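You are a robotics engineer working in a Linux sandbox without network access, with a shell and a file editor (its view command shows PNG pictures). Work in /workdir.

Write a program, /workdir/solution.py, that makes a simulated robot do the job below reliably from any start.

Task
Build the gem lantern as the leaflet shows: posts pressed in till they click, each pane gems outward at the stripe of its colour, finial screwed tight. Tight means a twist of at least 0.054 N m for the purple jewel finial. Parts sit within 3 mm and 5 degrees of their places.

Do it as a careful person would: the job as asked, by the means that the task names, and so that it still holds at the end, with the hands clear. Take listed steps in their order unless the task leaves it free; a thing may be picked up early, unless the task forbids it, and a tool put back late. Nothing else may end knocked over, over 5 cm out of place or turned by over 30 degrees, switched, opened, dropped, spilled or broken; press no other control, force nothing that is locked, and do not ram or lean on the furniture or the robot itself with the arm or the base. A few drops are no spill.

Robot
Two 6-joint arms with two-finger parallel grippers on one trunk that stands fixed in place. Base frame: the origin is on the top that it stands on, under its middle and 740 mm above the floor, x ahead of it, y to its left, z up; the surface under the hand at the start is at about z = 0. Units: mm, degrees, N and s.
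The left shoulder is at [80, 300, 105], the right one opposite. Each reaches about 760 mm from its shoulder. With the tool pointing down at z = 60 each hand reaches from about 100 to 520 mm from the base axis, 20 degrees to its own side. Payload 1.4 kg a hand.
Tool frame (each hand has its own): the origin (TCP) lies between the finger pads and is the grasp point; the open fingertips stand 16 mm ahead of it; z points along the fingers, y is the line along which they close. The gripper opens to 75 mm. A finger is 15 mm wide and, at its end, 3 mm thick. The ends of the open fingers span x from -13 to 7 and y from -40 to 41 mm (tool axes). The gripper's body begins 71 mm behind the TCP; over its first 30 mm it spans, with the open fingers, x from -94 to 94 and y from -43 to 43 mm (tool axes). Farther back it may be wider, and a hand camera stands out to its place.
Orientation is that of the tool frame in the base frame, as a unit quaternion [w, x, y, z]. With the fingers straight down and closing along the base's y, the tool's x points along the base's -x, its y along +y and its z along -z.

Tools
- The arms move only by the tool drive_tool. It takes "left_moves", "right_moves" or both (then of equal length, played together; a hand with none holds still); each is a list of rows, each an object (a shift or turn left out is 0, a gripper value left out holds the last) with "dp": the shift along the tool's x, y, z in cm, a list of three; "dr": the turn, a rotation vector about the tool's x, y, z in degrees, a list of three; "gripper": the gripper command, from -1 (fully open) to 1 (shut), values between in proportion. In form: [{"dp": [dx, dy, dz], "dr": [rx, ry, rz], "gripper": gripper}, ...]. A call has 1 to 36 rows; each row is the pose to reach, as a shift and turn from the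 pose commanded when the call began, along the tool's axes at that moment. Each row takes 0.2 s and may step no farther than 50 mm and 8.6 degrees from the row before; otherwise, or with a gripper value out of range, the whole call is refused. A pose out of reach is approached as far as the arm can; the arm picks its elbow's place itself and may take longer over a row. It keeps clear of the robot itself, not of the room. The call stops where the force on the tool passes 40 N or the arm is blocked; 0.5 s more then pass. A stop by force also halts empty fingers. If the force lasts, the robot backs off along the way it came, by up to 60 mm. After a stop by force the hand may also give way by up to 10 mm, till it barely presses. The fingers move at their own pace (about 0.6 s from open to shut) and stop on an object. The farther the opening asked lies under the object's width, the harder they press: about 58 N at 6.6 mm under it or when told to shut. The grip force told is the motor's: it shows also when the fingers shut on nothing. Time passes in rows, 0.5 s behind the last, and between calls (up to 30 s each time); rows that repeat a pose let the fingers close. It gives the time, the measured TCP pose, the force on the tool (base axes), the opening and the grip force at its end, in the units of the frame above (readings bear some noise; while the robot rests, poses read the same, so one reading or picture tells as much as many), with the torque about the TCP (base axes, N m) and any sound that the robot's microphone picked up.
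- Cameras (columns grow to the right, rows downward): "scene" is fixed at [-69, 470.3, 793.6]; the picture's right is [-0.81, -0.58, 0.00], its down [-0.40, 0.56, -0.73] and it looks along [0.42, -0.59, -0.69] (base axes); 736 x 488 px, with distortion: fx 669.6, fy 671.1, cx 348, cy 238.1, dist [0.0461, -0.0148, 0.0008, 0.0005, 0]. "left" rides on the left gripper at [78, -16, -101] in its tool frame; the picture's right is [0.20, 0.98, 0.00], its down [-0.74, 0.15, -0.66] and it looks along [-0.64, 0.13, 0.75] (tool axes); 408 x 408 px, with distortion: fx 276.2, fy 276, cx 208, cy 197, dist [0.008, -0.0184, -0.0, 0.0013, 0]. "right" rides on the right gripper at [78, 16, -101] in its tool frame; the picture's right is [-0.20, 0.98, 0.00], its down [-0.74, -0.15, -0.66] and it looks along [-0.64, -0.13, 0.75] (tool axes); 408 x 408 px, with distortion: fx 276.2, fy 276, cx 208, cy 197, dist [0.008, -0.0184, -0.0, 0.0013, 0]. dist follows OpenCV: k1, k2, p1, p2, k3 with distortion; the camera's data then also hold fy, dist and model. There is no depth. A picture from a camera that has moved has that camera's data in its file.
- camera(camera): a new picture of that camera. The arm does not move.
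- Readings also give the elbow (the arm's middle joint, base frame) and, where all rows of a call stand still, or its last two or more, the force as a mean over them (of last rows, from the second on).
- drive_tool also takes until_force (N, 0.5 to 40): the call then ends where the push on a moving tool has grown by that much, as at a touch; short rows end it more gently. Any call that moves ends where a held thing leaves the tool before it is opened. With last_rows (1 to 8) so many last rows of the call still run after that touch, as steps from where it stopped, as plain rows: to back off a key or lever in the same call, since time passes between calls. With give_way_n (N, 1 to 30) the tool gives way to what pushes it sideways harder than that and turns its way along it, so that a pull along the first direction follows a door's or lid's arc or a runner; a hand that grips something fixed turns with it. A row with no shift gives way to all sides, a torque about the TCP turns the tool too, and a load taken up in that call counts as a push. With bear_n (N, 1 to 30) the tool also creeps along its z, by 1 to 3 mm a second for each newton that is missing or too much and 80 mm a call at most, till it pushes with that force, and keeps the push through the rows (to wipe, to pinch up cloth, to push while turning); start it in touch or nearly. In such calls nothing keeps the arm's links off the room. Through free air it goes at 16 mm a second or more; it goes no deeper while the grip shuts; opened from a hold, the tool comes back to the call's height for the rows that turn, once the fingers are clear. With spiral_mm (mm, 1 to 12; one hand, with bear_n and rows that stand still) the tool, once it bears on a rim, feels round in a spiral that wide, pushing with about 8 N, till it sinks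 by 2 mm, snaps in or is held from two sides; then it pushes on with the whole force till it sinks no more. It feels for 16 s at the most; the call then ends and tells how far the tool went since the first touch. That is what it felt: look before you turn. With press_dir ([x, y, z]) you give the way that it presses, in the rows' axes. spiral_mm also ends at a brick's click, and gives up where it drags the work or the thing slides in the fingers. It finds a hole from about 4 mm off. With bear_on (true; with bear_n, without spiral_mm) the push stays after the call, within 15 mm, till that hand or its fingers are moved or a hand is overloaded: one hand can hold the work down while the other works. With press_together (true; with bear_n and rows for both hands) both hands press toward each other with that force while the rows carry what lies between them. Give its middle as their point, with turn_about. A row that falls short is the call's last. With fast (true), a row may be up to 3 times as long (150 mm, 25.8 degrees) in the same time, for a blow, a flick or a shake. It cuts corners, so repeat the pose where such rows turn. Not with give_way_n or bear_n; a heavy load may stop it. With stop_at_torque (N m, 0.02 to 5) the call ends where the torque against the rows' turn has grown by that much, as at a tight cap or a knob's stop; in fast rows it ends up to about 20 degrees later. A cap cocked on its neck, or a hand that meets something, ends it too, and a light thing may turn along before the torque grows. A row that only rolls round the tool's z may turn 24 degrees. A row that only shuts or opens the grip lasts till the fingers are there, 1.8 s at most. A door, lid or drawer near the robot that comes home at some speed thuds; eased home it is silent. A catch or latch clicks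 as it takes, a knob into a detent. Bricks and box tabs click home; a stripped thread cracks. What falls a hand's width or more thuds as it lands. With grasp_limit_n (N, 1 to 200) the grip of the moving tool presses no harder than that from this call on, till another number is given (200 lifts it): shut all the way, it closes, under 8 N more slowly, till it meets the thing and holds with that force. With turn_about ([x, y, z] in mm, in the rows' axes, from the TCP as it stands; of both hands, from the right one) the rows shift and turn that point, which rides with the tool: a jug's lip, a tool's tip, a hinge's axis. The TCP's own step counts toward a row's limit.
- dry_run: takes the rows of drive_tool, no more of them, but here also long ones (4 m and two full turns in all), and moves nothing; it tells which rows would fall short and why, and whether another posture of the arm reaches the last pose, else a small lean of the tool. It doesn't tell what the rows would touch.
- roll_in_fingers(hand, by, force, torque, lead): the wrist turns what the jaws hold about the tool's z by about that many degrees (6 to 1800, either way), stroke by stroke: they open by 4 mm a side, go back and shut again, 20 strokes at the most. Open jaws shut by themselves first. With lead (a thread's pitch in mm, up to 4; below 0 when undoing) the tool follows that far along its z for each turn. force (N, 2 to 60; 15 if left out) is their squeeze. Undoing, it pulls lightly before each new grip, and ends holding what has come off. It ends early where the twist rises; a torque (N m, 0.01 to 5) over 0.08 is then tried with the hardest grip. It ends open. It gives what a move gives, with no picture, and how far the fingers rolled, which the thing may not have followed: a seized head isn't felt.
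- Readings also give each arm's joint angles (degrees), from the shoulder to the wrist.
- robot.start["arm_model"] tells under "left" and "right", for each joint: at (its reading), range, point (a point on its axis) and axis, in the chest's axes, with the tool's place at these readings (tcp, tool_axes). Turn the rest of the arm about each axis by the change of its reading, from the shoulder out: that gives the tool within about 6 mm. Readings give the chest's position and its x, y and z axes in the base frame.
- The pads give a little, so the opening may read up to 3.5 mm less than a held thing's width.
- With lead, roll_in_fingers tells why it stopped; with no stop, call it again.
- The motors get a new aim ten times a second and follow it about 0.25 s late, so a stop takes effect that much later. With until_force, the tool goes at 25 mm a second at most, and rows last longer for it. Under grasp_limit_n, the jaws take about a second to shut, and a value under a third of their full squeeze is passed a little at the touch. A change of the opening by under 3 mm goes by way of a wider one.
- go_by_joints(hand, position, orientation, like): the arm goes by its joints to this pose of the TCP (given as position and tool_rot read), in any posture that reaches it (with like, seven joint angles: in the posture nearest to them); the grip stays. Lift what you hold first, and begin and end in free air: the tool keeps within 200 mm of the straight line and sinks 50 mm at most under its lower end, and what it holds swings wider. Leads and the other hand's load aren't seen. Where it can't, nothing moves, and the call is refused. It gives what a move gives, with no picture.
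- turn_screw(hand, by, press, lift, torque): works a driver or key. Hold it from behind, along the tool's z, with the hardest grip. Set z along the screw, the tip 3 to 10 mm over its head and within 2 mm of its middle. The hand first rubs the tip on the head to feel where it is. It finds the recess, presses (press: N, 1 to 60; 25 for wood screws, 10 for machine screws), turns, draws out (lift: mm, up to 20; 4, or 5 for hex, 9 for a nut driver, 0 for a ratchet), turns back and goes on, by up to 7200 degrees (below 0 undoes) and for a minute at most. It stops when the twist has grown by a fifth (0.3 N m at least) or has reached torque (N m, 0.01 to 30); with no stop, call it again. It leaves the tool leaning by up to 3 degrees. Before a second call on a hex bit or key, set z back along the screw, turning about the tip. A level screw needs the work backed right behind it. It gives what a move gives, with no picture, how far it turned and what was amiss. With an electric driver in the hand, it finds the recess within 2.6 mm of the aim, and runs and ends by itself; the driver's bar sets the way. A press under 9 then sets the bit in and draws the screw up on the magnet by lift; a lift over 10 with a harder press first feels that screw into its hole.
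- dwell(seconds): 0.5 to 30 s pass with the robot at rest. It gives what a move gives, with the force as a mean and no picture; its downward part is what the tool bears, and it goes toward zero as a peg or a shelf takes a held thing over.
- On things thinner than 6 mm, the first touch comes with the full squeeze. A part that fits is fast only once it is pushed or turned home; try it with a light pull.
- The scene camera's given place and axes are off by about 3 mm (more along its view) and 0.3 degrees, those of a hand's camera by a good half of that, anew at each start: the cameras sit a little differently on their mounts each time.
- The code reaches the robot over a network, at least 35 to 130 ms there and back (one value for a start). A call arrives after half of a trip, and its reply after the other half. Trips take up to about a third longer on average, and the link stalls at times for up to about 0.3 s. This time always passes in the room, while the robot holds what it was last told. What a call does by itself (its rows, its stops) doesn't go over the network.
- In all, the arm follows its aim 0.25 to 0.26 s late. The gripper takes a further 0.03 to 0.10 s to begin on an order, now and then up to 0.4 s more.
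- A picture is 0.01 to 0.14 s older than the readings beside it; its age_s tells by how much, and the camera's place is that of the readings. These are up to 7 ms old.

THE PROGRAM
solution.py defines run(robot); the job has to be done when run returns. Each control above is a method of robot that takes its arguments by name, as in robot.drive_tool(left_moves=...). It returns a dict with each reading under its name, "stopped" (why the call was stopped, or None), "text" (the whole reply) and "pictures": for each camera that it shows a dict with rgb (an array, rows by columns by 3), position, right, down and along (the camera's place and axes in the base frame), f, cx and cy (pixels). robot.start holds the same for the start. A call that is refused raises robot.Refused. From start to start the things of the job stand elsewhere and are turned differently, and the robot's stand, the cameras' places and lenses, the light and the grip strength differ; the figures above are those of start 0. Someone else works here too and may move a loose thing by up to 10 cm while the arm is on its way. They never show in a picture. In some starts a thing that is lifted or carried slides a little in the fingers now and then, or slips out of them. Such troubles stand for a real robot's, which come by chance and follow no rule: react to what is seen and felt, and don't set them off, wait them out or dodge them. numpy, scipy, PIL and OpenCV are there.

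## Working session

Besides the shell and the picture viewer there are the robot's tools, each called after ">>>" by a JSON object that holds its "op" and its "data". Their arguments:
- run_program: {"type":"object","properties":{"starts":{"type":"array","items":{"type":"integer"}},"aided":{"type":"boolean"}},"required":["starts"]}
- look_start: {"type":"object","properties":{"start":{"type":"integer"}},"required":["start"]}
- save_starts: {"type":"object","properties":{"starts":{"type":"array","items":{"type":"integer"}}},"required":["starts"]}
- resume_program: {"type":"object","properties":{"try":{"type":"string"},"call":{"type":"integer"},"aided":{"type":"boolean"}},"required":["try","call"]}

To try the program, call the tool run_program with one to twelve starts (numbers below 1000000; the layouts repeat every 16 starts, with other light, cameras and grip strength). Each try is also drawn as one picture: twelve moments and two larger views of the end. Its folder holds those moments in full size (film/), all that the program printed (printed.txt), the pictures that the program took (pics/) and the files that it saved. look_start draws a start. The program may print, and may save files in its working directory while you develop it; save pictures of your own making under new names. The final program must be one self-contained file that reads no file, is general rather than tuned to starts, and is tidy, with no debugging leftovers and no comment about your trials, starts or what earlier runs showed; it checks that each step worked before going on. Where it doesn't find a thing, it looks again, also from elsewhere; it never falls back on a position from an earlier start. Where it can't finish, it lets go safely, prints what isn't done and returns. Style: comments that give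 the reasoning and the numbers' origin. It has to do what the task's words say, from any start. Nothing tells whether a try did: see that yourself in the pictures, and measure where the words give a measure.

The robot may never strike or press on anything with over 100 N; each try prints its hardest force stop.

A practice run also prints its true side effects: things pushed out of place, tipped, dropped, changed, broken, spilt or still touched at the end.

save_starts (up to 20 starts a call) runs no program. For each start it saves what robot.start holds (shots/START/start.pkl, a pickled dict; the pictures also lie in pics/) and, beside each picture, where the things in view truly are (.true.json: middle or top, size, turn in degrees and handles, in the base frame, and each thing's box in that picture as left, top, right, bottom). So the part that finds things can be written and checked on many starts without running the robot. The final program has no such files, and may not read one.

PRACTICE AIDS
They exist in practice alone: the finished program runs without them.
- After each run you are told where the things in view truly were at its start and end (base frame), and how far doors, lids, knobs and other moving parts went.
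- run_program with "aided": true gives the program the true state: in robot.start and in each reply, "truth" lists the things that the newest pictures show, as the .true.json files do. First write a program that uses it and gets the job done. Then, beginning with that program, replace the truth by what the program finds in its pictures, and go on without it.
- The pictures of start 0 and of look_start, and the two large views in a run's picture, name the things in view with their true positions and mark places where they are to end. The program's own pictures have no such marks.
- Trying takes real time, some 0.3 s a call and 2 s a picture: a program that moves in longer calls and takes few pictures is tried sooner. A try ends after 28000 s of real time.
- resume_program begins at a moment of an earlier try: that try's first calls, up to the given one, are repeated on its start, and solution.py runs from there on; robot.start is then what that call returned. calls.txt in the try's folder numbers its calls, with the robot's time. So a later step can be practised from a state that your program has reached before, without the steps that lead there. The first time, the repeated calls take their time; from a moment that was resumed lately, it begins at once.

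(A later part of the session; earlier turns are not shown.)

```bash
cd /workdir && sed -n 90,300p runs/053_start302/out.txt | cut -c1-170; cat runs/053_start302/solution.py 2>/dev/null | head -60; ls runs/053_start302
```

```text
43 PIC scene check_loose_parts>find>sightings>sightings_in>sweep
     fits finial [  61. -354.   25.] [(22.1, 0.81, 68), (20.5, 0.86, 73), (20.4, 0.87, 85)]
44 R check_loose_parts>find>examine>close_ups>look_at>follow 14  t100 [ 368.6 -432.5  155.9] F [-2.   0.7 -1.4] tz 0.00 w 75.1 g0  
45 PIC right check_loose_parts>find>examine>close_ups>look_at>look
       board 0.90  dcam [0.1 0.9 0.3] 
     fits finial [  62.  -352.5   23.7] [(40.8, 0.83, 2), (37.2, 0.8, 2), (21.9, 0.64, 87)]
46 R check_loose_parts>find>examine>close_ups>look_at>follow 17  t105 [ 356.5 -461.8  115.7] F [-0.3  0.8 -0.1] tz -0.07 w 75.1 g0  
47 PIC right check_loose_parts>find>examine>close_ups>look_at>look
       board 0.85  dcam [ 0.3  0.2 -0. ] 
EXAMINED finial True [  60.2 -371.4   15.9] r[ 5.1 52.7 88. ] [  57.7 -353.5   11.5] r[ 2.6  1.2 10.9]
PLAN candle [('right', 0.7, 10)]
PLAN candle [('right', 0.7, 10)]
! plan [('right', np.float64(0.7))]
48 PIC scene check_loose_parts>check_plinth>look
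       plinth 0.97 [ 0.2 -0.  33. ] r[0. 0. 0.] sd[0.1 0.1 0.  0.  0.  0. ] dcam [ 0.2 -0.1  0.1] 
       board 0.94  dcam [-0.3  0.1  0. ] 
       roof 0.85 [-110.2 -274.2    7.7] r[-6.2  0.   0.6] sd[0.8 0.6 1.  2.  1.8 0.9] dcam [-0.  0. -0.] 
       roof 0.85 [-110.2 -274.3    7.8] r[-6.2  0.1  0.5] sd[0.8 0.7 1.6 2.3 2.  1. ] dcam [-0.  0. -0.] 
       roof 0.85 [-110.  -274.5    7.7] r[-6.3  0.3  0.3] sd[0.9 0.8 1.8 2.8 2.4 1.1] dcam [ 0.  0. -0.] 
       candle 1.00 [-223.1   -3.7    0.1] r[ 3.2  1.5 -2.2] sd[0.5 0.5 1.  0.9 0.8 3.6] dcam [-0.1 -0.1 -0.1] 
CK 48
PLAN candle [('right', 0.8, 5)]
PLAN candle [('right', 0.8, 5)]
49 R pick>travel>follow 30  t116 [  99.7 -119.4   83.8] F [-0.6  0.1 -0.1] tz 0.03 w 19.8 g0  
50 PIC right pick>sight>look
       candle 0.89 [-223.4   -3.4   -0.2] r[ 3.9  0.6 -1.2] sd[0.3 0.3 0.5 0.3 0.3 1.9] dcam [0.1 0.8 0.3] 
       candle 0.89 [-223.6   -4.    -0.5] r[ 4.   0.6 -1.1] sd[0.7 0.8 0.6 0.3 0.3 1.9] dcam [0.1 0.2 0.1] 
       candle 0.87 [-220.2   -3.9    1.5] r[-0.1  0.1  2.3] sd[0.8 0.9 0.6 0.3 0.3 2.1] dcam [-0.  -0.  -0.1] 
51 R pick>line 3  t118 [  98.6 -120.6   82.8] F [-0.3  1.1  0.5] tz -0.04 w 19.8 g0  
52 R pick>line 7 until_force=12 t120 [  98.8 -118.8   54.9] F [-0.3  0.5  4.4] tz 0.00 w 19.8 g0  
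53 PIC right pick>sight>look
       candle 0.70 [-223.5   -3.4   -0.1] r[ 3.9  0.6 -0.4] sd[0.3 0.3 0.5 0.2 0.2 1.5] dcam [ 0.6 -0.5 -0.6] 
       candle 0.74 [-222.9   -3.3    0.1] r[ 0.1 -0.  -1.4] sd[1.  1.1 0.8 0.3 0.4 1.6] dcam [-1.1  0.1 -1.3] 
       candle 0.77 [-221.4   -3.     0.3] r[-0.3 -0.1 -1.7] sd[1.8 1.9 0.9 0.4 0.4 2.3] dcam [-0.3 -0.1 -0.6] 
54 R pick>settle>line 3  t122 [  98.4 -118.6   54.9] F [ 0.4 -0.4  3.3] tz -0.02 w 19.8 g0  
55 R pick>settle>line 3  t123 [  98.4 -118.8   54.7] F [0.1 1.  6.7] tz -0.03 w 19.8 g0  
56 R pick>settle>line 3  t124 [  99.2 -119.2   54.6] F [-2.  -1.3  7.6] tz 0.00 w 19.8 g0  
57 R pick>settle>line 3  t125 [  98.6 -119.3   54.8] F [-0.1 -0.4  6.9] tz -0.01 w 19.8 g0  
58 R pick>grip 6 grasp_limit_n=20 t128 [  99.6 -119.2   54.8] F [-0.5 -0.2  6.2] tz 0.01 w 6.9 g38  
59 R lift>bring 10  t131 [ 100.2 -122.1   79.6] F [-0.4 -0.  -0.2] tz 0.04 w 6.9 g37  
   TRUE battery candle [-221.   -5.   53.] 102.0 1
60 R hover>travel>follow 20  t135 [  46.6 -171.3   77.7] F [-0.4  0.1  0.3] tz 0.00 w 6.9 g38  
   TRUE battery candle [-273.  -54.   45.] -2.0 3
61 PIC right hover>watch>look
       plinth 1.00 [ 0.2  0.  33. ] r[0. 0. 0.] sd[0.1 0.1 0.  0.  0.  0. ] dcam [-0.5  0.8 -0. ] 
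       candle 0.92 [-273.9  -56.5   19.9] r[   0.5    3.5 -104.5] sd[0.3 0.2 0.6 0.2 0.2 0.7] dcam [ 0.1 -0.2 -0.1] own [ 0.   0.2 -0.4 -0.1  3.7 -0.1]
       candle 0.90 [-273.8  -56.5   19.7] r[   0.5    3.8 -104.5] sd[0.4 0.2 1.3 0.2 0.3 0.8] dcam [ 0. -0. -0.] own [-0.3  0.1 -1.8 -0.1  4.1 -0.1]
       candle 0.92 [-273.8  -56.6   20.5] r[   0.4    3.6 -104.5] sd[0.4 0.2 1.  0.2 0.2 0.7] dcam [ 0.1 -0.1 -0. ] own [ 0.1  0.2 -2.8 -0.   3.9 -0. ]
       candle 0.96 [-273.8  -56.4   19.1] r[   0.5    3.8 -104.5] sd[0.4 0.2 0.9 0.2 0.2 0.7] dcam [-0.  -0.2 -0. ] own [-0.4  0.1  0.7 -0.2  4.1 -0. ]
       candle 0.94 [-273.8  -56.1   18.1] r[   0.7    4.  -104.6] sd[0.4 0.2 0.9 0.2 0.2 0.7] dcam [-0.1 -0.3 -0. ] own [-0.8  0.   2.7 -0.3  4.3  0. ]
       candle 0.93 [-273.9  -56.    17.5] r[   0.8    4.  -104.6] sd[0.4 0.2 0.9 0.2 0.2 0.7] dcam [-0.1 -0.3 -0. ] own [-1.1 -0.   4.4 -0.4  4.3  0. ]
       candle 0.66 [-274.1  -55.3   16.8] r[   0.9    0.3 -104.5] sd[0.5 0.2 0.9 0.3 0.4 0.7] dcam [-0.2 -0.4 -0.1] own [ 1.9  0.1  6.  -0.5  0.6 -0.1]
62 PIC scene hover>look
       plinth 0.97 [ 0.2  0.  33. ] r[0. 0. 0.] sd[0.1 0.1 0.  0.  0.  0. ] dcam [ 0.2 -0.1  0.1] 
       board 0.88  dcam [-0.1  0.1 -0.1] 
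63 R approach>line 6  t138 [  47.4 -173.9   64.2] F [0.5 1.4 0.3] tz 0.01 w 6.9 g38  
   TRUE battery candle [-271.  -56.   33.] -2.0 0
64 PIC right approach>watch>look
       plinth 1.00 [ 0.2  0.  33. ] r[0. 0. 0.] sd[0.1 0.1 0.  0.  0.  0. ] dcam [-0.1 -0.4  0. ] 
       candle 0.86 [-271.9  -56.4    6.5] r[  -0.1    0.4 -104.8] sd[0.3 0.2 0.9 0.2 0.2 0.7] dcam [ 0. -0. -0.] own [-0.2  0.2  0.4  0.1  4.  -0. ]
       candle 0.86 [-271.8  -56.5    6.9] r[  -0.2    0.3 -104.8] sd[0.4 0.2 1.  0.2 0.3 0.8] dcam [ 0. -0. -0.] own [-0.   0.3  0.   0.2  4.  -0. ]
       candle 0.87 [-271.9  -56.7    7.1] r[  -0.1    0.4 -104.9] sd[0.3 0.2 1.  0.2 0.3 0.7] dcam [ 0. -0. -0.] own [ 0.   0.2 -0.3  0.1  4.  -0. ]
       candle 0.85 [-271.8  -56.3    6.2] r[  -0.     0.4 -104.8] sd[0.3 0.2 1.  0.2 0.3 0.7] dcam [ 0. -0. -0.] own [-0.4  0.1  0.8  0.1  4.1 -0. ]
       candle 0.85 [-271.8  -56.1    5.6] r[  -0.     0.6 -104.8] sd[0.4 0.2 1.  0.2 0.3 0.7] dcam [ 0.  0. -0.] own [-0.7  0.1  1.5  0.1  4.2 -0. ]
       candle 0.56 [-272.   -55.5   -2.4] r[   0.    -0.8 -104.9] sd[0.5 0.2 1.1 0.2 0.5 0.7] dcam [ 0. -0. -0.] own [-0.2  0.2  9.4  0.   2.8  0.1]
       candle 0.57 [-271.9  -54.6   -4.9] r[  -0.1   -1.1 -105. ] sd[0.5 0.2 1.1 0.2 0.4 0.7] dcam [ 0. -0. -0.] own [-0.9  0.2 11.8  0.2  2.5  0.1]
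65 R approach>align>settle>line 3  t140 [  47.3 -173.4   63.4] F [ 0.1  0.3 -0. ] tz 0.00 w 6.9 g38  
66 R approach>align>settle>line 3  t141 [  47.3 -173.4   63.4] F [ 0.3 -0.2  0.3] tz 0.01 w 6.9 g38  
67 R approach>align>settle>line 3  t142 [  47.3 -173.4   63.4] F [ 0.4 -0.8  0.8] tz -0.02 w 6.9 g38  right hand out of reach, approached as far as the arm can: row 1 (ro
68 R approach>align>settle>line 3  t143 [  47.3 -173.4   63.4] F [-0.2 -0.3 -0.3] tz -0.01 w 6.9 g38  right hand out of reach, approached as far as the arm can: row 2 (ro
69 R land>lower>line 5  t144 [  47.3 -173.5   63.4] F [ 0.6  0.5 -0.2] tz 0.01 w 6.9 g38  right hand out of reach, approached as far as the arm can: row 2 (row 2: the arm
     strain at 2.0: 3.7 slack 0.0 [1.  0.  5.8]
70 R release>grip 3  t145 [  47.9 -174.2   62.3] F [-0.1  0.9  0.4] tz -0.03 w 19.7 g0  
   TRUE battery candle [-270.  -57.   29.] -1.0 0
71 R release>line 6  t147 [  47.7 -174.1   84.5] F [ 0.2  0.3 -1. ] tz 0.01 w 19.7 g0  
72 PIC right release>sight>look
       plinth 1.00 [ 0.3  0.  33. ] r[0. 0. 0.] sd[0.3 0.3 0.  0.  0.  0.2] dcam [-0.1 -0.   0. ] 
       board 1.00  dcam [0. 0. 0.] 
       candle 0.75 [-271.1  -56.9    1.6] r[   0.3    0.5 -105.5] sd[0.3 0.5 0.5 0.3 0.3 1.2] dcam [-0.1  0.6 -0.2] 
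       candle 0.75 [-271.1  -57.3    1.8] r[   0.3    0.6 -105.8] sd[0.3 0.5 0.5 0.3 0.3 1.4] dcam [-0.   0.3 -0.1] 
       candle 0.75 [-271.1  -57.7    2.1] r[   0.3    0.6 -107.3] sd[0.3 0.6 0.6 0.3 0.3 2.2] dcam [-0.   0.  -0.1] 
73 R stand_clear>park>travel>follow 23  t153 [ 221.2 -396.8  324.1] F [-0.3  0.3 -1. ] tz -0.06 w 19.7 g0  
! hidden
74 PIC scene check_loose_parts>check_plinth>look
       plinth 0.97 [ 0.3  0.1 33. ] r[0. 0. 0.] sd[0.2 0.2 0.  0.  0.  0.1] dcam [ 0.2 -0.   0.1] 
       board 0.88  dcam [-0.1  0.1 -0.1] 
       roof 0.88 [-110.  -274.1    7.7] r[-6.3  0.1  0.5] sd[0.6 0.6 1.  1.9 1.6 0.7] dcam [-0.  0.  0.] 
       roof 0.88 [-109.9 -274.1    7.8] r[-6.4  0.1  0.6] sd[0.8 0.8 1.6 2.3 1.9 1. ] dcam [0. 0. 0.] 
       roof 0.88 [-109.8 -274.1    7.7] r[-6.6  0.1  0.5] sd[1.1 1.2 1.8 2.8 2.3 1.4] dcam [ 0. -0.  0.] 
       finial 0.81 [  57.9 -354.1   11.5] r[-0.   3.1 10.7] sd[0.8 0.7 1.  1.5 1.6 2. ] dcam [ 0.1 -0.   0. ] 
       finial 0.89 [  58.  -355.    11.6] r[-0.6  4.6  9.7] sd[0.9 0.7 1.5 1.6 1.8 2.1] dcam [ 0.1 -0.1 -0. ] 
       finial 0.93 [  58.6 -354.    11.5] r[-2.1  3.3 10.9] sd[1.1 1.1 1.8 2.3 2.2 2.5] dcam [ 0.1 -0.   0. ] 
75 R check_loose_parts>find>confirm>close_ups>look_at>follow 19  t158 [  93.7 -119.8  127. ] F [0.6 0.  0.7] tz 0.02 w 74.5 g0  
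76 PIC right check_loose_parts>find>confirm>close_ups>look_at>look
       plinth 0.97 [ 0.3  0.1 33. ] r[0. 0. 0.] sd[0.2 0.2 0.  0.  0.  0.1] dcam [ 0.1 -0.1  0. ] 
       board 0.91  dcam [-0.2  0.1 -0.4] 
       candle 0.22 [-220.9   -4.     0.3] r[-0.3  0.4 -0.2] sd[2. 2. 2. 2. 2. 5.] dcam [0. 0. 0.] 
       candle 0.21 [-220.9   -4.     0.3] r[-0.3  0.4 -0.2] sd[2.3 2.3 2.3 2.3 2.3 5.1] dcam [0. 0. 0.] 
       candle 0.15 [-220.9   -4.     0.3] r[-0.3  0.4 -0.2] sd[6.3 6.3 2.5 2.8 2.8 9.4] dcam [0. 0. 0.] 
     fits candle [-205.8   57.    25. ] [(-5.4, 0.31, 87), (-7.2, 0.1, 127), (-9.9, 0.12, 95)]
     fits candle [-142.8   90.    25. ] [(-8.5, 0.25, 135), (-9.3, 0.14, 122), (-9.4, 0.07, 96)]
     fits candle [-175.8  -12.    25. ] [(-10.2, 0.18, 133), (-11.5, 0.17, 134), (-14.2, 0.1, 134)]
     fits candle [-235.8  -63.    25. ] [(-15.3, 0.26, 142), (-17.1, 0.27, 107), (-17.2, 0.26, 149)]
77 R check_loose_parts>find>sightings>sightings_in>survey>look_at>park>travel>follow 19  t164 [ 222.  -395.   322.9] F [ 0.1  0.5 -0.9] tz -0.01 w 74.5 g0  
78 L check_loose_parts>find>sightings>sightings_in>survey>look_at>follow 28  t171 [171.1  -4.4 204. ] F [-0.4  0.  -0.2] tz 0.03 w 75.0 g0  
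79 PIC left check_loose_parts>find>sightings>sightings_in>survey>look_at>look
       plinth 1.00 [ 0.4 -0.  33. ] r[0. 0. 0.] sd[0.1 0.2 0.  0.  0.  0.1] dcam [ 0.2 -0.5  0.1] 
       board 1.00  dcam [ 0.  -0.1  0.1] 
     fits candle [-251.  -30.   25.] [(32.0, 0.95, 0), (12.9, 0.86, 87), (10.9, 0.67, 90)]
     fits candle [-203. -300.   25.] [(-4.7, 0.0, 93), (-5.7, 0.0, 136), (-6.5, 0.12, 89)]
     fits candle [ -74. -510.   25.] [(-5.0, 0.25, 132), (-6.2, 0.19, 137), (-6.9, 0.33, 98)]
     fits candle [-104.   -9.   25.] [(-6.1, 0.11, 96), (-6.8, 0.11, 96), (-7.7, 0.08, 131)]
     fits candle [-227. -507.   25.] [(-4.5, 0.41, 97), (-4.6, 0.18, 134), (-4.7, 0.21, 132)]
     fits candle [-170. -150.   25.] [(-6.8, 0.16, 89), (-7.3, 0.28, 90), (-7.6, 0.26, 86)]
80 L check_loose_parts>find>examine>close_ups>look_at>park>travel>follow 28  t179 [222.  392.6 323.5] F [ 0.4 -0.5 -0.7] tz 0.01 w 75.0 g0  
81 R check_loose_parts>find>examine>close_ups>look_at>follow 19  t184 [  48.9 -172.   127.4] F [ 0.1 -0.7  0.7] tz 0.02 w 74.5 g0  
   TRUE battery candle [-195.  -24.   29.] -1.0 0
82 PIC right check_loose_parts>find>examine>close_ups>look_at>look
       plinth 1.00 [ 0.3 -0.  33. ] r[ 0.  0. -0.] sd[0.1 0.2 0.  0.  0.  0.1] dcam [-0.  -0.   0.1] 
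       board 1.00  dcam [-0.1  0.  -0.1] 
     fits candle [-270.7  -56.3   19.5] [(-7.8, 0.41, 118), (-11.4, 0.28, 94), (-12.4, 0.24, 140)]
83 R check_loose_parts>find>examine>close_ups>look_at>follow 17  t189 [  51.1 -174.   126.7] F [ 0.6 -0.6 -0.8] tz 0.01 w 74.5 g0  
84 PIC right check_loose_parts>find>examine>close_ups>look_at>look
     fits candle [-270.7  -56.3   19.5] [(-13.9, 0.0, 92), (-14.2, 0.12, 85), (-15.4, 0.16, 140)]
     fits candle [-278.  -63.   25.] [(-9.8, 0.15, 124), (-9.8, 0.17, 92), (-11.2, 0.05, 94)]
85 R check_loose_parts>find>examine>close_ups>look_at>follow 11  t193 [  49.9 -174.2  127.9] F [ 0.1 -0.6 -1. ] tz 0.02 w 74.5 g0  
86 PIC right check_loose_parts>find>examine>close_ups>look_at>look
       plinth 0.97 [ 0.4 -0.  33. ] r[ 0.   0.  -0.1] sd[0.1 0.2 0.  0.  0.  0.1] dcam [-0.2  0.2 -0.2] 
       board 1.00  dcam [-0.1  0.2 -0. ] 
     fits candle [-270.7  -56.3   19.5] [(-4.3, 0.33, 133), (-10.1, 0.08, 83), (-10.3, 0.26, 136)]
     fits candle [-266.  -66.   25.] [(-6.6, 0.27, 131), (-7.3, 0.3, 136), (-7.5, 0.24, 128)]
EXAMINED candle False [-270.8  -56.4    1.5] r[ 0.1  0.2 -3.8] 
87 R check_loose_parts>find>sightings>sightings_in>survey>look_at>park>travel>follow 24  t200 [ 221.8 -396.1  321.8] F [ 0.2  0.1 -1.1] tz -0.02 w 74.5 g0  
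88 L check_loose_parts>find>sightings>sightings_in>survey>look_at>follow 28  t206 [170.7 -82.4 207.9] F [-0.9  1.4 -1.1] tz -0.01 w 75.0 g0  
89 PIC left check_loose_parts>find>sightings>sightings_in>survey>look_at>look
       board 1.00  dcam [0.6 0.  0.1] 
     fits candle [ -83.1 -522.    25. ] [(-7.8, 0.32, 118), (-8.1, 0.2, 91), (-9.0, 0.28, 101)]
     fits candle [-314.1   -3.    25. ] [(1.0, 0.52, 142), (-2.0, 0.35, 130), (-3.8, 0.35, 126)]
     fits candle [-242.1 -528.    25. ] [(-3.9, 0.44, 103), (-4.8, 0.39, 132), (-4.9, 0.22, 88)]
     fits candle [-242.1  -36.    25. ] [(0.9, 0.48, 136), (-0.0, 0.47, 122), (-0.7, 0.36, 134)]
     fits candle [ -68.1 -384.    25. ] [(-4.1, 0.0, 90), (-4.2, 0.16, 90), (-4.8, 0.21, 136)]
     fits candle [-107.1  -87.    25. ] [(-5.9, 0.03, 91), (-7.4, 0.02, 131), (-7.5, 0.05, 94)]
90 L check_loose_parts>find>sightings>sightings_in>survey>look_at>follow 8  t211 [233.4 -29.6 201.5] F [ 0.7 -0.7  0.5] tz 0.00 w 75.0 g0  
91 PIC left check_loose_parts>find>sightings>sightings_in>survey>look_at>look
       plinth 0.99 [ 0.4 -0.  33. ] r[ 0.   0.  -0.1] sd[0.1 0.2 0.  0.  0.  0.1] dcam [-0.2 -0.2  0.2] 
       board 1.00  dcam [ 0.1 -0.1 -0. ] 
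     fits candle [-110.1  -12.    25. ] [(-8.0, 0.03, 128), (-9.1, 0.04, 132), (-9.4, 0.02, 129)]
     fits candle [-197.1  -30.    25. ] [(19.8, 0.77, 11), (10.1, 0.7, 76), (9.9, 0.66, 95)]
     fits candle [ -80.1 -513.    25. ] [(-4.2, 0.44, 100), (-4.7, 0.35, 97), (-5.0, 0.41, 96)]
     fits candle [-197.1 -519.    25. ] [(0.0, 0, 92), (-2.6, 0.38, 133), (-3.1, 0.16, 129)]
     fits candle [-209.1 -285.    25. ] [(-4.5, 0.0, 92), (-4.6, 0.0, 90), (-5.3, 0.02, 127)]
     fits candle [ -71.1 -351.    25. ] [(0.0, 0, 96), (-2.3, 0.54, 138), (-2.6, 0.26, 132)]
92 L check_loose_parts>find>examine>close_ups>look_at>follow 10  t216 [ 121.8 -122.   132.3] F [-0.2  2.8 -0.9] tz 0.01 w 75.0 g0  
93 PIC left check_loose_parts>find>examine>close_ups>look_at>look
       board 1.00  dcam [-0.1  0.1 -0.2] 
     fits candle [-201.7  -33.7   16.8] [(29.8, 0.81, 4), (20.1, 0.74, 120), (12.8, 0.71, 146)]
94 L check_loose_parts>find>examine>close_ups>look_at>follow 18  t222 [  99.9 -122.3  136. ] F [-0.3  3.3 -1.4] tz -0.01 w 75.0 g0  
95 PIC left check_loose_parts>find>examine>close_ups>look_at>look
       plinth 1.00 [ 0.3 -0.1 33. ] r[ 0.   0.  -0.1] sd[0.1 0.1 0.  0.  0.  0.1] dcam [-1.3  0.   0.2] 
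       board 1.00  dcam [-0.1  0.  -0. ] 
EXAMINED candle True [-203.3  -36.9   -0.8] r[ 5.  10.2 -4.7] [-194.2  -24.6   -2. ] r[2.  0.1 2.1]
CK 95
PLAN candle [('right', 0.6, 0)]
96 L park>travel>follow 27  t229 [218.5 395.7 321.1] F [-0.2  0.5  1.3] tz 0.00 w 75.0 g0  
97 R pick>travel>follow 19  t233 [ 121.1 -139.1   81.9] F [0.3 0.1 0.9] tz 0.05 w 53.7 g0  
98 PIC right pick>sight>look
       plinth 0.98 [ 0.3 -0.  33. ] r[ 0.   0.  -0.2] sd[0.1 0.1 0.  0.  0.  0.1] dcam [ 0.2 -0.4  0. ] 
       board 1.00  dcam [0.1 0.1 0.1] 
       candle 0.79 [-195.4  -23.6    0.5] r[ 0.9 -0.   1.4] sd[0.3 0.3 0.4 0.3 0.2 1.9] dcam [ 0.1  0.  -0.4] 
       candle 0.79 [-195.6  -23.6    0.8] r[ 0.9 -0.   1.1] sd[0.4 0.3 0.5 0.3 0.2 1.9] dcam [ 0.1 -0.  -0.2] 
       candle 0.79 [-195.7  -23.5    0.9] r[ 0.9 -0.1  0.8] sd[0.4 0.3 0.5 0.3 0.2 2. ] dcam [ 0.   0.  -0.1] 
99 R pick>line 3  t235 [ 117.6 -136.    84.2] F [ 0.6 -0.5 -0.7] tz 0.00 w 53.7 g0  
100 R pick>line 11 until_force=12 t238 [ 117.9 -138.3   32.8] F [-0.3  0.5  0.8] tz 0.03 w 53.7 g0  
101 PIC right pick>sight>look
       board 0.92  dcam [-0.4 -0.2  0.3] 
       candle 0.76 [-195.5  -23.6    0.6] r[ 0.9 -0.1  1. ] sd[0.3 0.3 0.4 0.2 0.2 1.3] dcam [-0.3 -0.4 -0.5] 
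       candle 0.75 [-195.3  -23.3    0.9] r[ 1.  -0.1  1.2] sd[0.7 1.  0.6 0.3 0.3 1.5] dcam [ 0.2 -0.2 -0.2] 
       candle 0.76 [-195.3  -22.9    0.9] r[ 1.  -0.2  0.7] sd[0.8 1.5 0.7 0.3 0.3 1.9] dcam [ 0.1 -0.  -0.1] 
102 R pick>settle>line 3  t240 [ 118.2 -137.9   32.6] F [-0.4 -0.6 -0.2] tz 0.01 w 53.7 g0  
103 R pick>settle>line 3  t241 [ 118.1 -137.2   31.6] F [-0.8 -1.4 -0.4] tz 0.03 w 53.7 g0  
104 R pick>grip 6 grasp_limit_n=30 t244 [ 118.4 -137.1   31.5] F [ 0.2 -0.2 -0.2] tz 0.01 w 36.6 g27  
105 R lift>bring 10  t246 [ 119.5 -137.6   59.2] F [-0.1  0.2 -1.1] tz -0.01 w 36.6 g26  
   TRUE battery candle [-194.  -24.   56.] -1.0 0
106 R hover>travel>follow 23  t252 [ 312.2 -113.8   76.6] F [-0.8 -0.6 -0.4] tz -0.01 w 36.6 g26  
   TRUE battery candle [ 0. -1. 78.] 132.0 1
107 PIC right hover>watch>look
       plinth 0.94 [ 0.3 -0.1 33. ] r[ 0.   0.  -0.1] sd[0.1 0.1 0.  0.  0.  0.1] dcam [ 0.4  0.1 -0.6] 
       board 0.89  dcam [0.2 0.5 0.1] 
       candle 0.63 [ 0.6 -0.3 50.3] r[ -0.2  -0.  134.4] sd[0.3 0.2 0.5 0.2 0.2 0.7] dcam [ 0. -0. -0.] own [ 0.2  0.  -0.1  0.2  0.2  0. ]
       candle 0.63 [ 0.6 -0.3 50.4] r[ -0.2  -0.1 134.5] sd[0.3 0.2 0.9 0.2 0.2 0.8] dcam [0. 0. 0.] own [ 0.2  0.  -0.3  0.2  0.2 -0. ]
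       candle 0.60 [ 0.6 -0.3 50.4] r[ -0.2  -0.1 134.5] sd[0.3 0.2 0.8 0.2 0.2 0.7] dcam [-0.  0.  0.] own [ 0.2  0.1 -1.2  0.3  0.2 -0. ]
       candle 0.62 [ 0.6 -0.2 50.1] r[ -0.2  -0.  134.5] sd[0.3 0.2 0.8 0.2 0.2 0.7] dcam [ 0. -0. -0.] own [ 0.1  0.   0.8  0.2  0.3 -0. ]
       candle 0.63 [ 0.5 -0.2 50. ] r[ -0.1   0.1 134.4] sd[0.3 0.2 0.8 0.2 0.2 0.7] dcam [ 0.1 -0.  -0. ] own [ 0.1 -0.   1.7  0.1  0.3  0. ]
       candle 0.64 [ 0.5 -0.1 49.8] r[ -0.2   0.1 134.4] sd[0.3 0.2 0.8 0.2 0.2 0.7] dcam [ 0.1 -0.1 -0. ] own [ 0.  -0.   2.7  0.1  0.3  0. ]
       candle 0.35 [ 0.3 -0.1 38. ] r[  0.1  -0.1 134.5] sd[1.6 0.3 1.3 0.5 1.7 0.7] dcam [0. 0. 0.] own [ 0.  0. 12.  0.  0.  0.]
108 PIC scene hover>look
       plinth 0.96 [ 0.2 -0.  33. ] r[ 0.   0.  -0.1] sd[0.1 0.1 0.  0.  0.  0.1] dcam [ 0.1 -0.2 -0. ] 
       board 0.87  dcam [0. 0. 0.] 
109 R enter>approach>line 5  t254 [ 311.6 -114.1   66.8] F [0.1 0.  0.6] tz 0.00 w 36.6 g26  
   TRUE battery candle [ 0. -1. 69.] 132.0 1
110 PIC right enter>approach>watch>look
       plinth 0.93 [ 0.2  0.  33. ] r[ 0.   0.  -0.1] sd[0.1 0.1 0.  0.  0.  0. ] dcam [ 0.4 -0.3  0.1] 
       board 0.87  dcam [0.1 0.2 0. ] 
       candle 0.67 [ 0.6 -1.  41. ] r[  0.1  -0.2 134.9] sd[0.2 0.2 0.5 0.2 0.2 0.7] dcam [ 0. -0. -0.] own [ 0.4  0.1 -0.3  0.2 -0.  -0.1]
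       candle 0.65 [ 0.7 -1.  41.2] r[  0.2  -0.3 134.9] sd[0.3 0.2 0.6 0.2 0.2 0.8] dcam [ 0. -0.  0.] own [ 0.6  0.1 -0.6  0.1 -0.1 -0.1]
       candle 0.66 [ 0.7 -1.  41.2] r[  0.1  -0.3 134.8] sd[0.2 0.2 0.6 0.2 0.2 0.7] dcam [-0.  0.  0.] own [ 0.6  0.1 -0.6  0.2 -0.1 -0. ]
       candle 0.66 [ 0.6 -1.  41. ] r[  0.1  -0.3 134.9] sd[0.2 0.2 0.6 0.2 0.2 0.7] dcam [ 0. -0. -0.] own [ 0.4  0.1 -0.3  0.2 -0.1 -0.1]
       candle 0.67 [ 0.6 -0.9 40.9] r[  0.1  -0.2 134.9] sd[0.3 0.2 0.6 0.2 0.2 0.7] dcam [ 0. -0. -0.] own [ 0.3  0.1 -0.   0.2 -0.1 -0. ]
       candle 0.24 [ 0.6 -0.9 31.6] r[ -0.1  -0.1 134.8] sd[1.2 0.2 1.3 0.2 1.5 0.7] dcam [0. 0. 0.] own [0.3 0.  8.9 0.2 0.2 0. ]
       candle 0.18 [ 0.6 -0.9 28.6] r[ -0.1  -0.1 134.8] sd[1.5 0.2 1.3 0.2 1.5 0.7] dcam [0. 0. 0.] own [ 0.3  0.  11.9  0.2  0.2  0. ]
111 R enter>approach>align>settle>line 3  t256 [ 311.8 -113.2   61.8] F [-0.2 -0.6  0.6] tz 0.01 w 36.6 g27  
import sys; sys.path.insert(0,'/workdir/dev')
from harness import *
CASES={302:((41,-161),True,False),318:((55,-168),False,True),334:((-5,-125),False,False),350:((90,-170),True,False)}
def run(robot):
    import re
    s=int(re.findall(r'start(\d+)',os.getcwd())[0])
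    session(robot,lambda rec:with_candle_at(rec,*CASES[s]))
all.py
calls.txt
ck
film
film.png
out.txt
pics
printed.txt
rec2.pkl
solution.py
start.pkl
```

```bash
cd /workdir && for s in 334 350; do echo == $s; cat runs/053_start$s/printed.txt | tail -5; grep -n "TRUE\|^!\|pick>grip\|release>grip\|EXAMINED candle" runs/053_start$s/out.txt | cut -c1-150; done
```

```text
== 334
43 plan [('right', np.float64(0.5))]
65 hidden
169 candle in
calls 170 real 389 cpu 95
84:EXAMINED candle True [-219.8   -2.8   -0.2] r[-1.1  1.1 -1.3] [-221.1   -4.1    0.6] r[-0.1  0.5  4.8]
97:! plan [('right', np.float64(0.5))]
120:51 R pick>grip 6 grasp_limit_n=30 t107 [  94.8 -116.4   34.6] F [0.1 0.2 0.1] tz -0.02 w 36.8 g26  
122:   TRUE battery candle [-221.   -3.   56.] 102.0 0
124:   TRUE battery candle [-316.  -18.   44.] -124.0 0
137:   TRUE battery candle [-316.  -17.   33.] -124.0 0
147:   TRUE battery candle [-315.  -18.   29.] -124.0 1
152:61 R release>grip 3  t125 [   5.2 -135.2   31.3] F [ 0.4 -0.4  2.8] tz 0.00 w 53.5 g0  
158:! hidden
462:EXAMINED candle True [-316.8  -18.     0.6] r[-0.2 -0.2 -3.7] [-314.8  -17.7   -0.6] r[-1.9  0.9 -1.3]
478:154 R pick>grip 6 grasp_limit_n=30 t424 [   4.1 -133.4   35.5] F [0.  0.1 0.4] tz -0.05 w 36.9 g26  
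480:   TRUE battery candle [-316.  -18.   56.] -124.0 0
482:   TRUE battery candle [ 0.  0. 80.] 12.0 1
496:   TRUE battery candle [ 1. -1. 68.] 12.0 1
508:   TRUE battery candle [ 1. -1. 63.] 12.0 1
510:   TRUE battery candle [ 0.  0. 58.] 11.0 1
513:   TRUE battery candle [ 0.  0. 55.] 11.0 1
521:167 R release>grip 3  t445 [ 309.9 -112.    52.7] F [0.1 0.5 1.7] tz 0.01 w 53.6 g0  
531:! candle in
== 350
43 plan [('right', np.float64(0.6))]
67 hidden
97 candle in
calls 98 real 159 cpu 20
89:EXAMINED candle True [-221.8    0.3   -0.1] r[ 1.9 -4.5 -0. ] [-221.    -3.7   -0.1] r[-0.2  0.3  6.3]
102:! plan [('right', np.float64(0.6))]
128:52 R pick>grip 6 grasp_limit_n=30 t106 [  93.8 -117.3   34.5] F [-0.1 -0.8  0. ] tz 0.00 w 36.7 g26  
130:   TRUE battery candle [-220.   -1.   56.] 103.0 0
132:   TRUE battery candle [-220.  -63.   45.] 96.0 1
147:   TRUE battery candle [-223.  -64.   34.] 96.0 1
157:   TRUE battery candle [-223.  -63.   30.] 96.0 2
159:   TRUE battery candle [-222.  -65.   30.] 96.0 2
166:64 R release>grip 3  t120 [  91.1 -179.4   30.9] F [0.6 0.4 2.2] tz 0.00 w 54.0 g0  
174:! hidden
206:EXAMINED candle True [-220.6  -66.1   -2.5] r[ 0.4 -0.   1.9] [-221.7  -64.    -1.8] r[-0.6 -0.4  6.5]
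223:82 R pick>grip 6 grasp_limit_n=30 t157 [  92.8 -179.    33.6] F [-0.3  0.2  0.1] tz 0.02 w 36.7 g26  
225:   TRUE battery candle [-220.  -65.   55.] 95.0 0
227:   TRUE battery candle [ 0.  1. 79.] -164.0 0
241:   TRUE battery candle [ 0. -1. 67.] -164.0 1
253:   TRUE battery candle [ 0. -1. 64.] -164.0 1
255:   TRUE battery candle [ 0. -1. 57.] -164.0 0
258:   TRUE battery candle [ 0. -1. 54.] -164.0 0
266:95 R release>grip 3  t176 [ 311.5 -113.6   51. ] F [-0.1 -0.1  1.9] tz 0.01 w 53.8 g0  
276:! candle in
```

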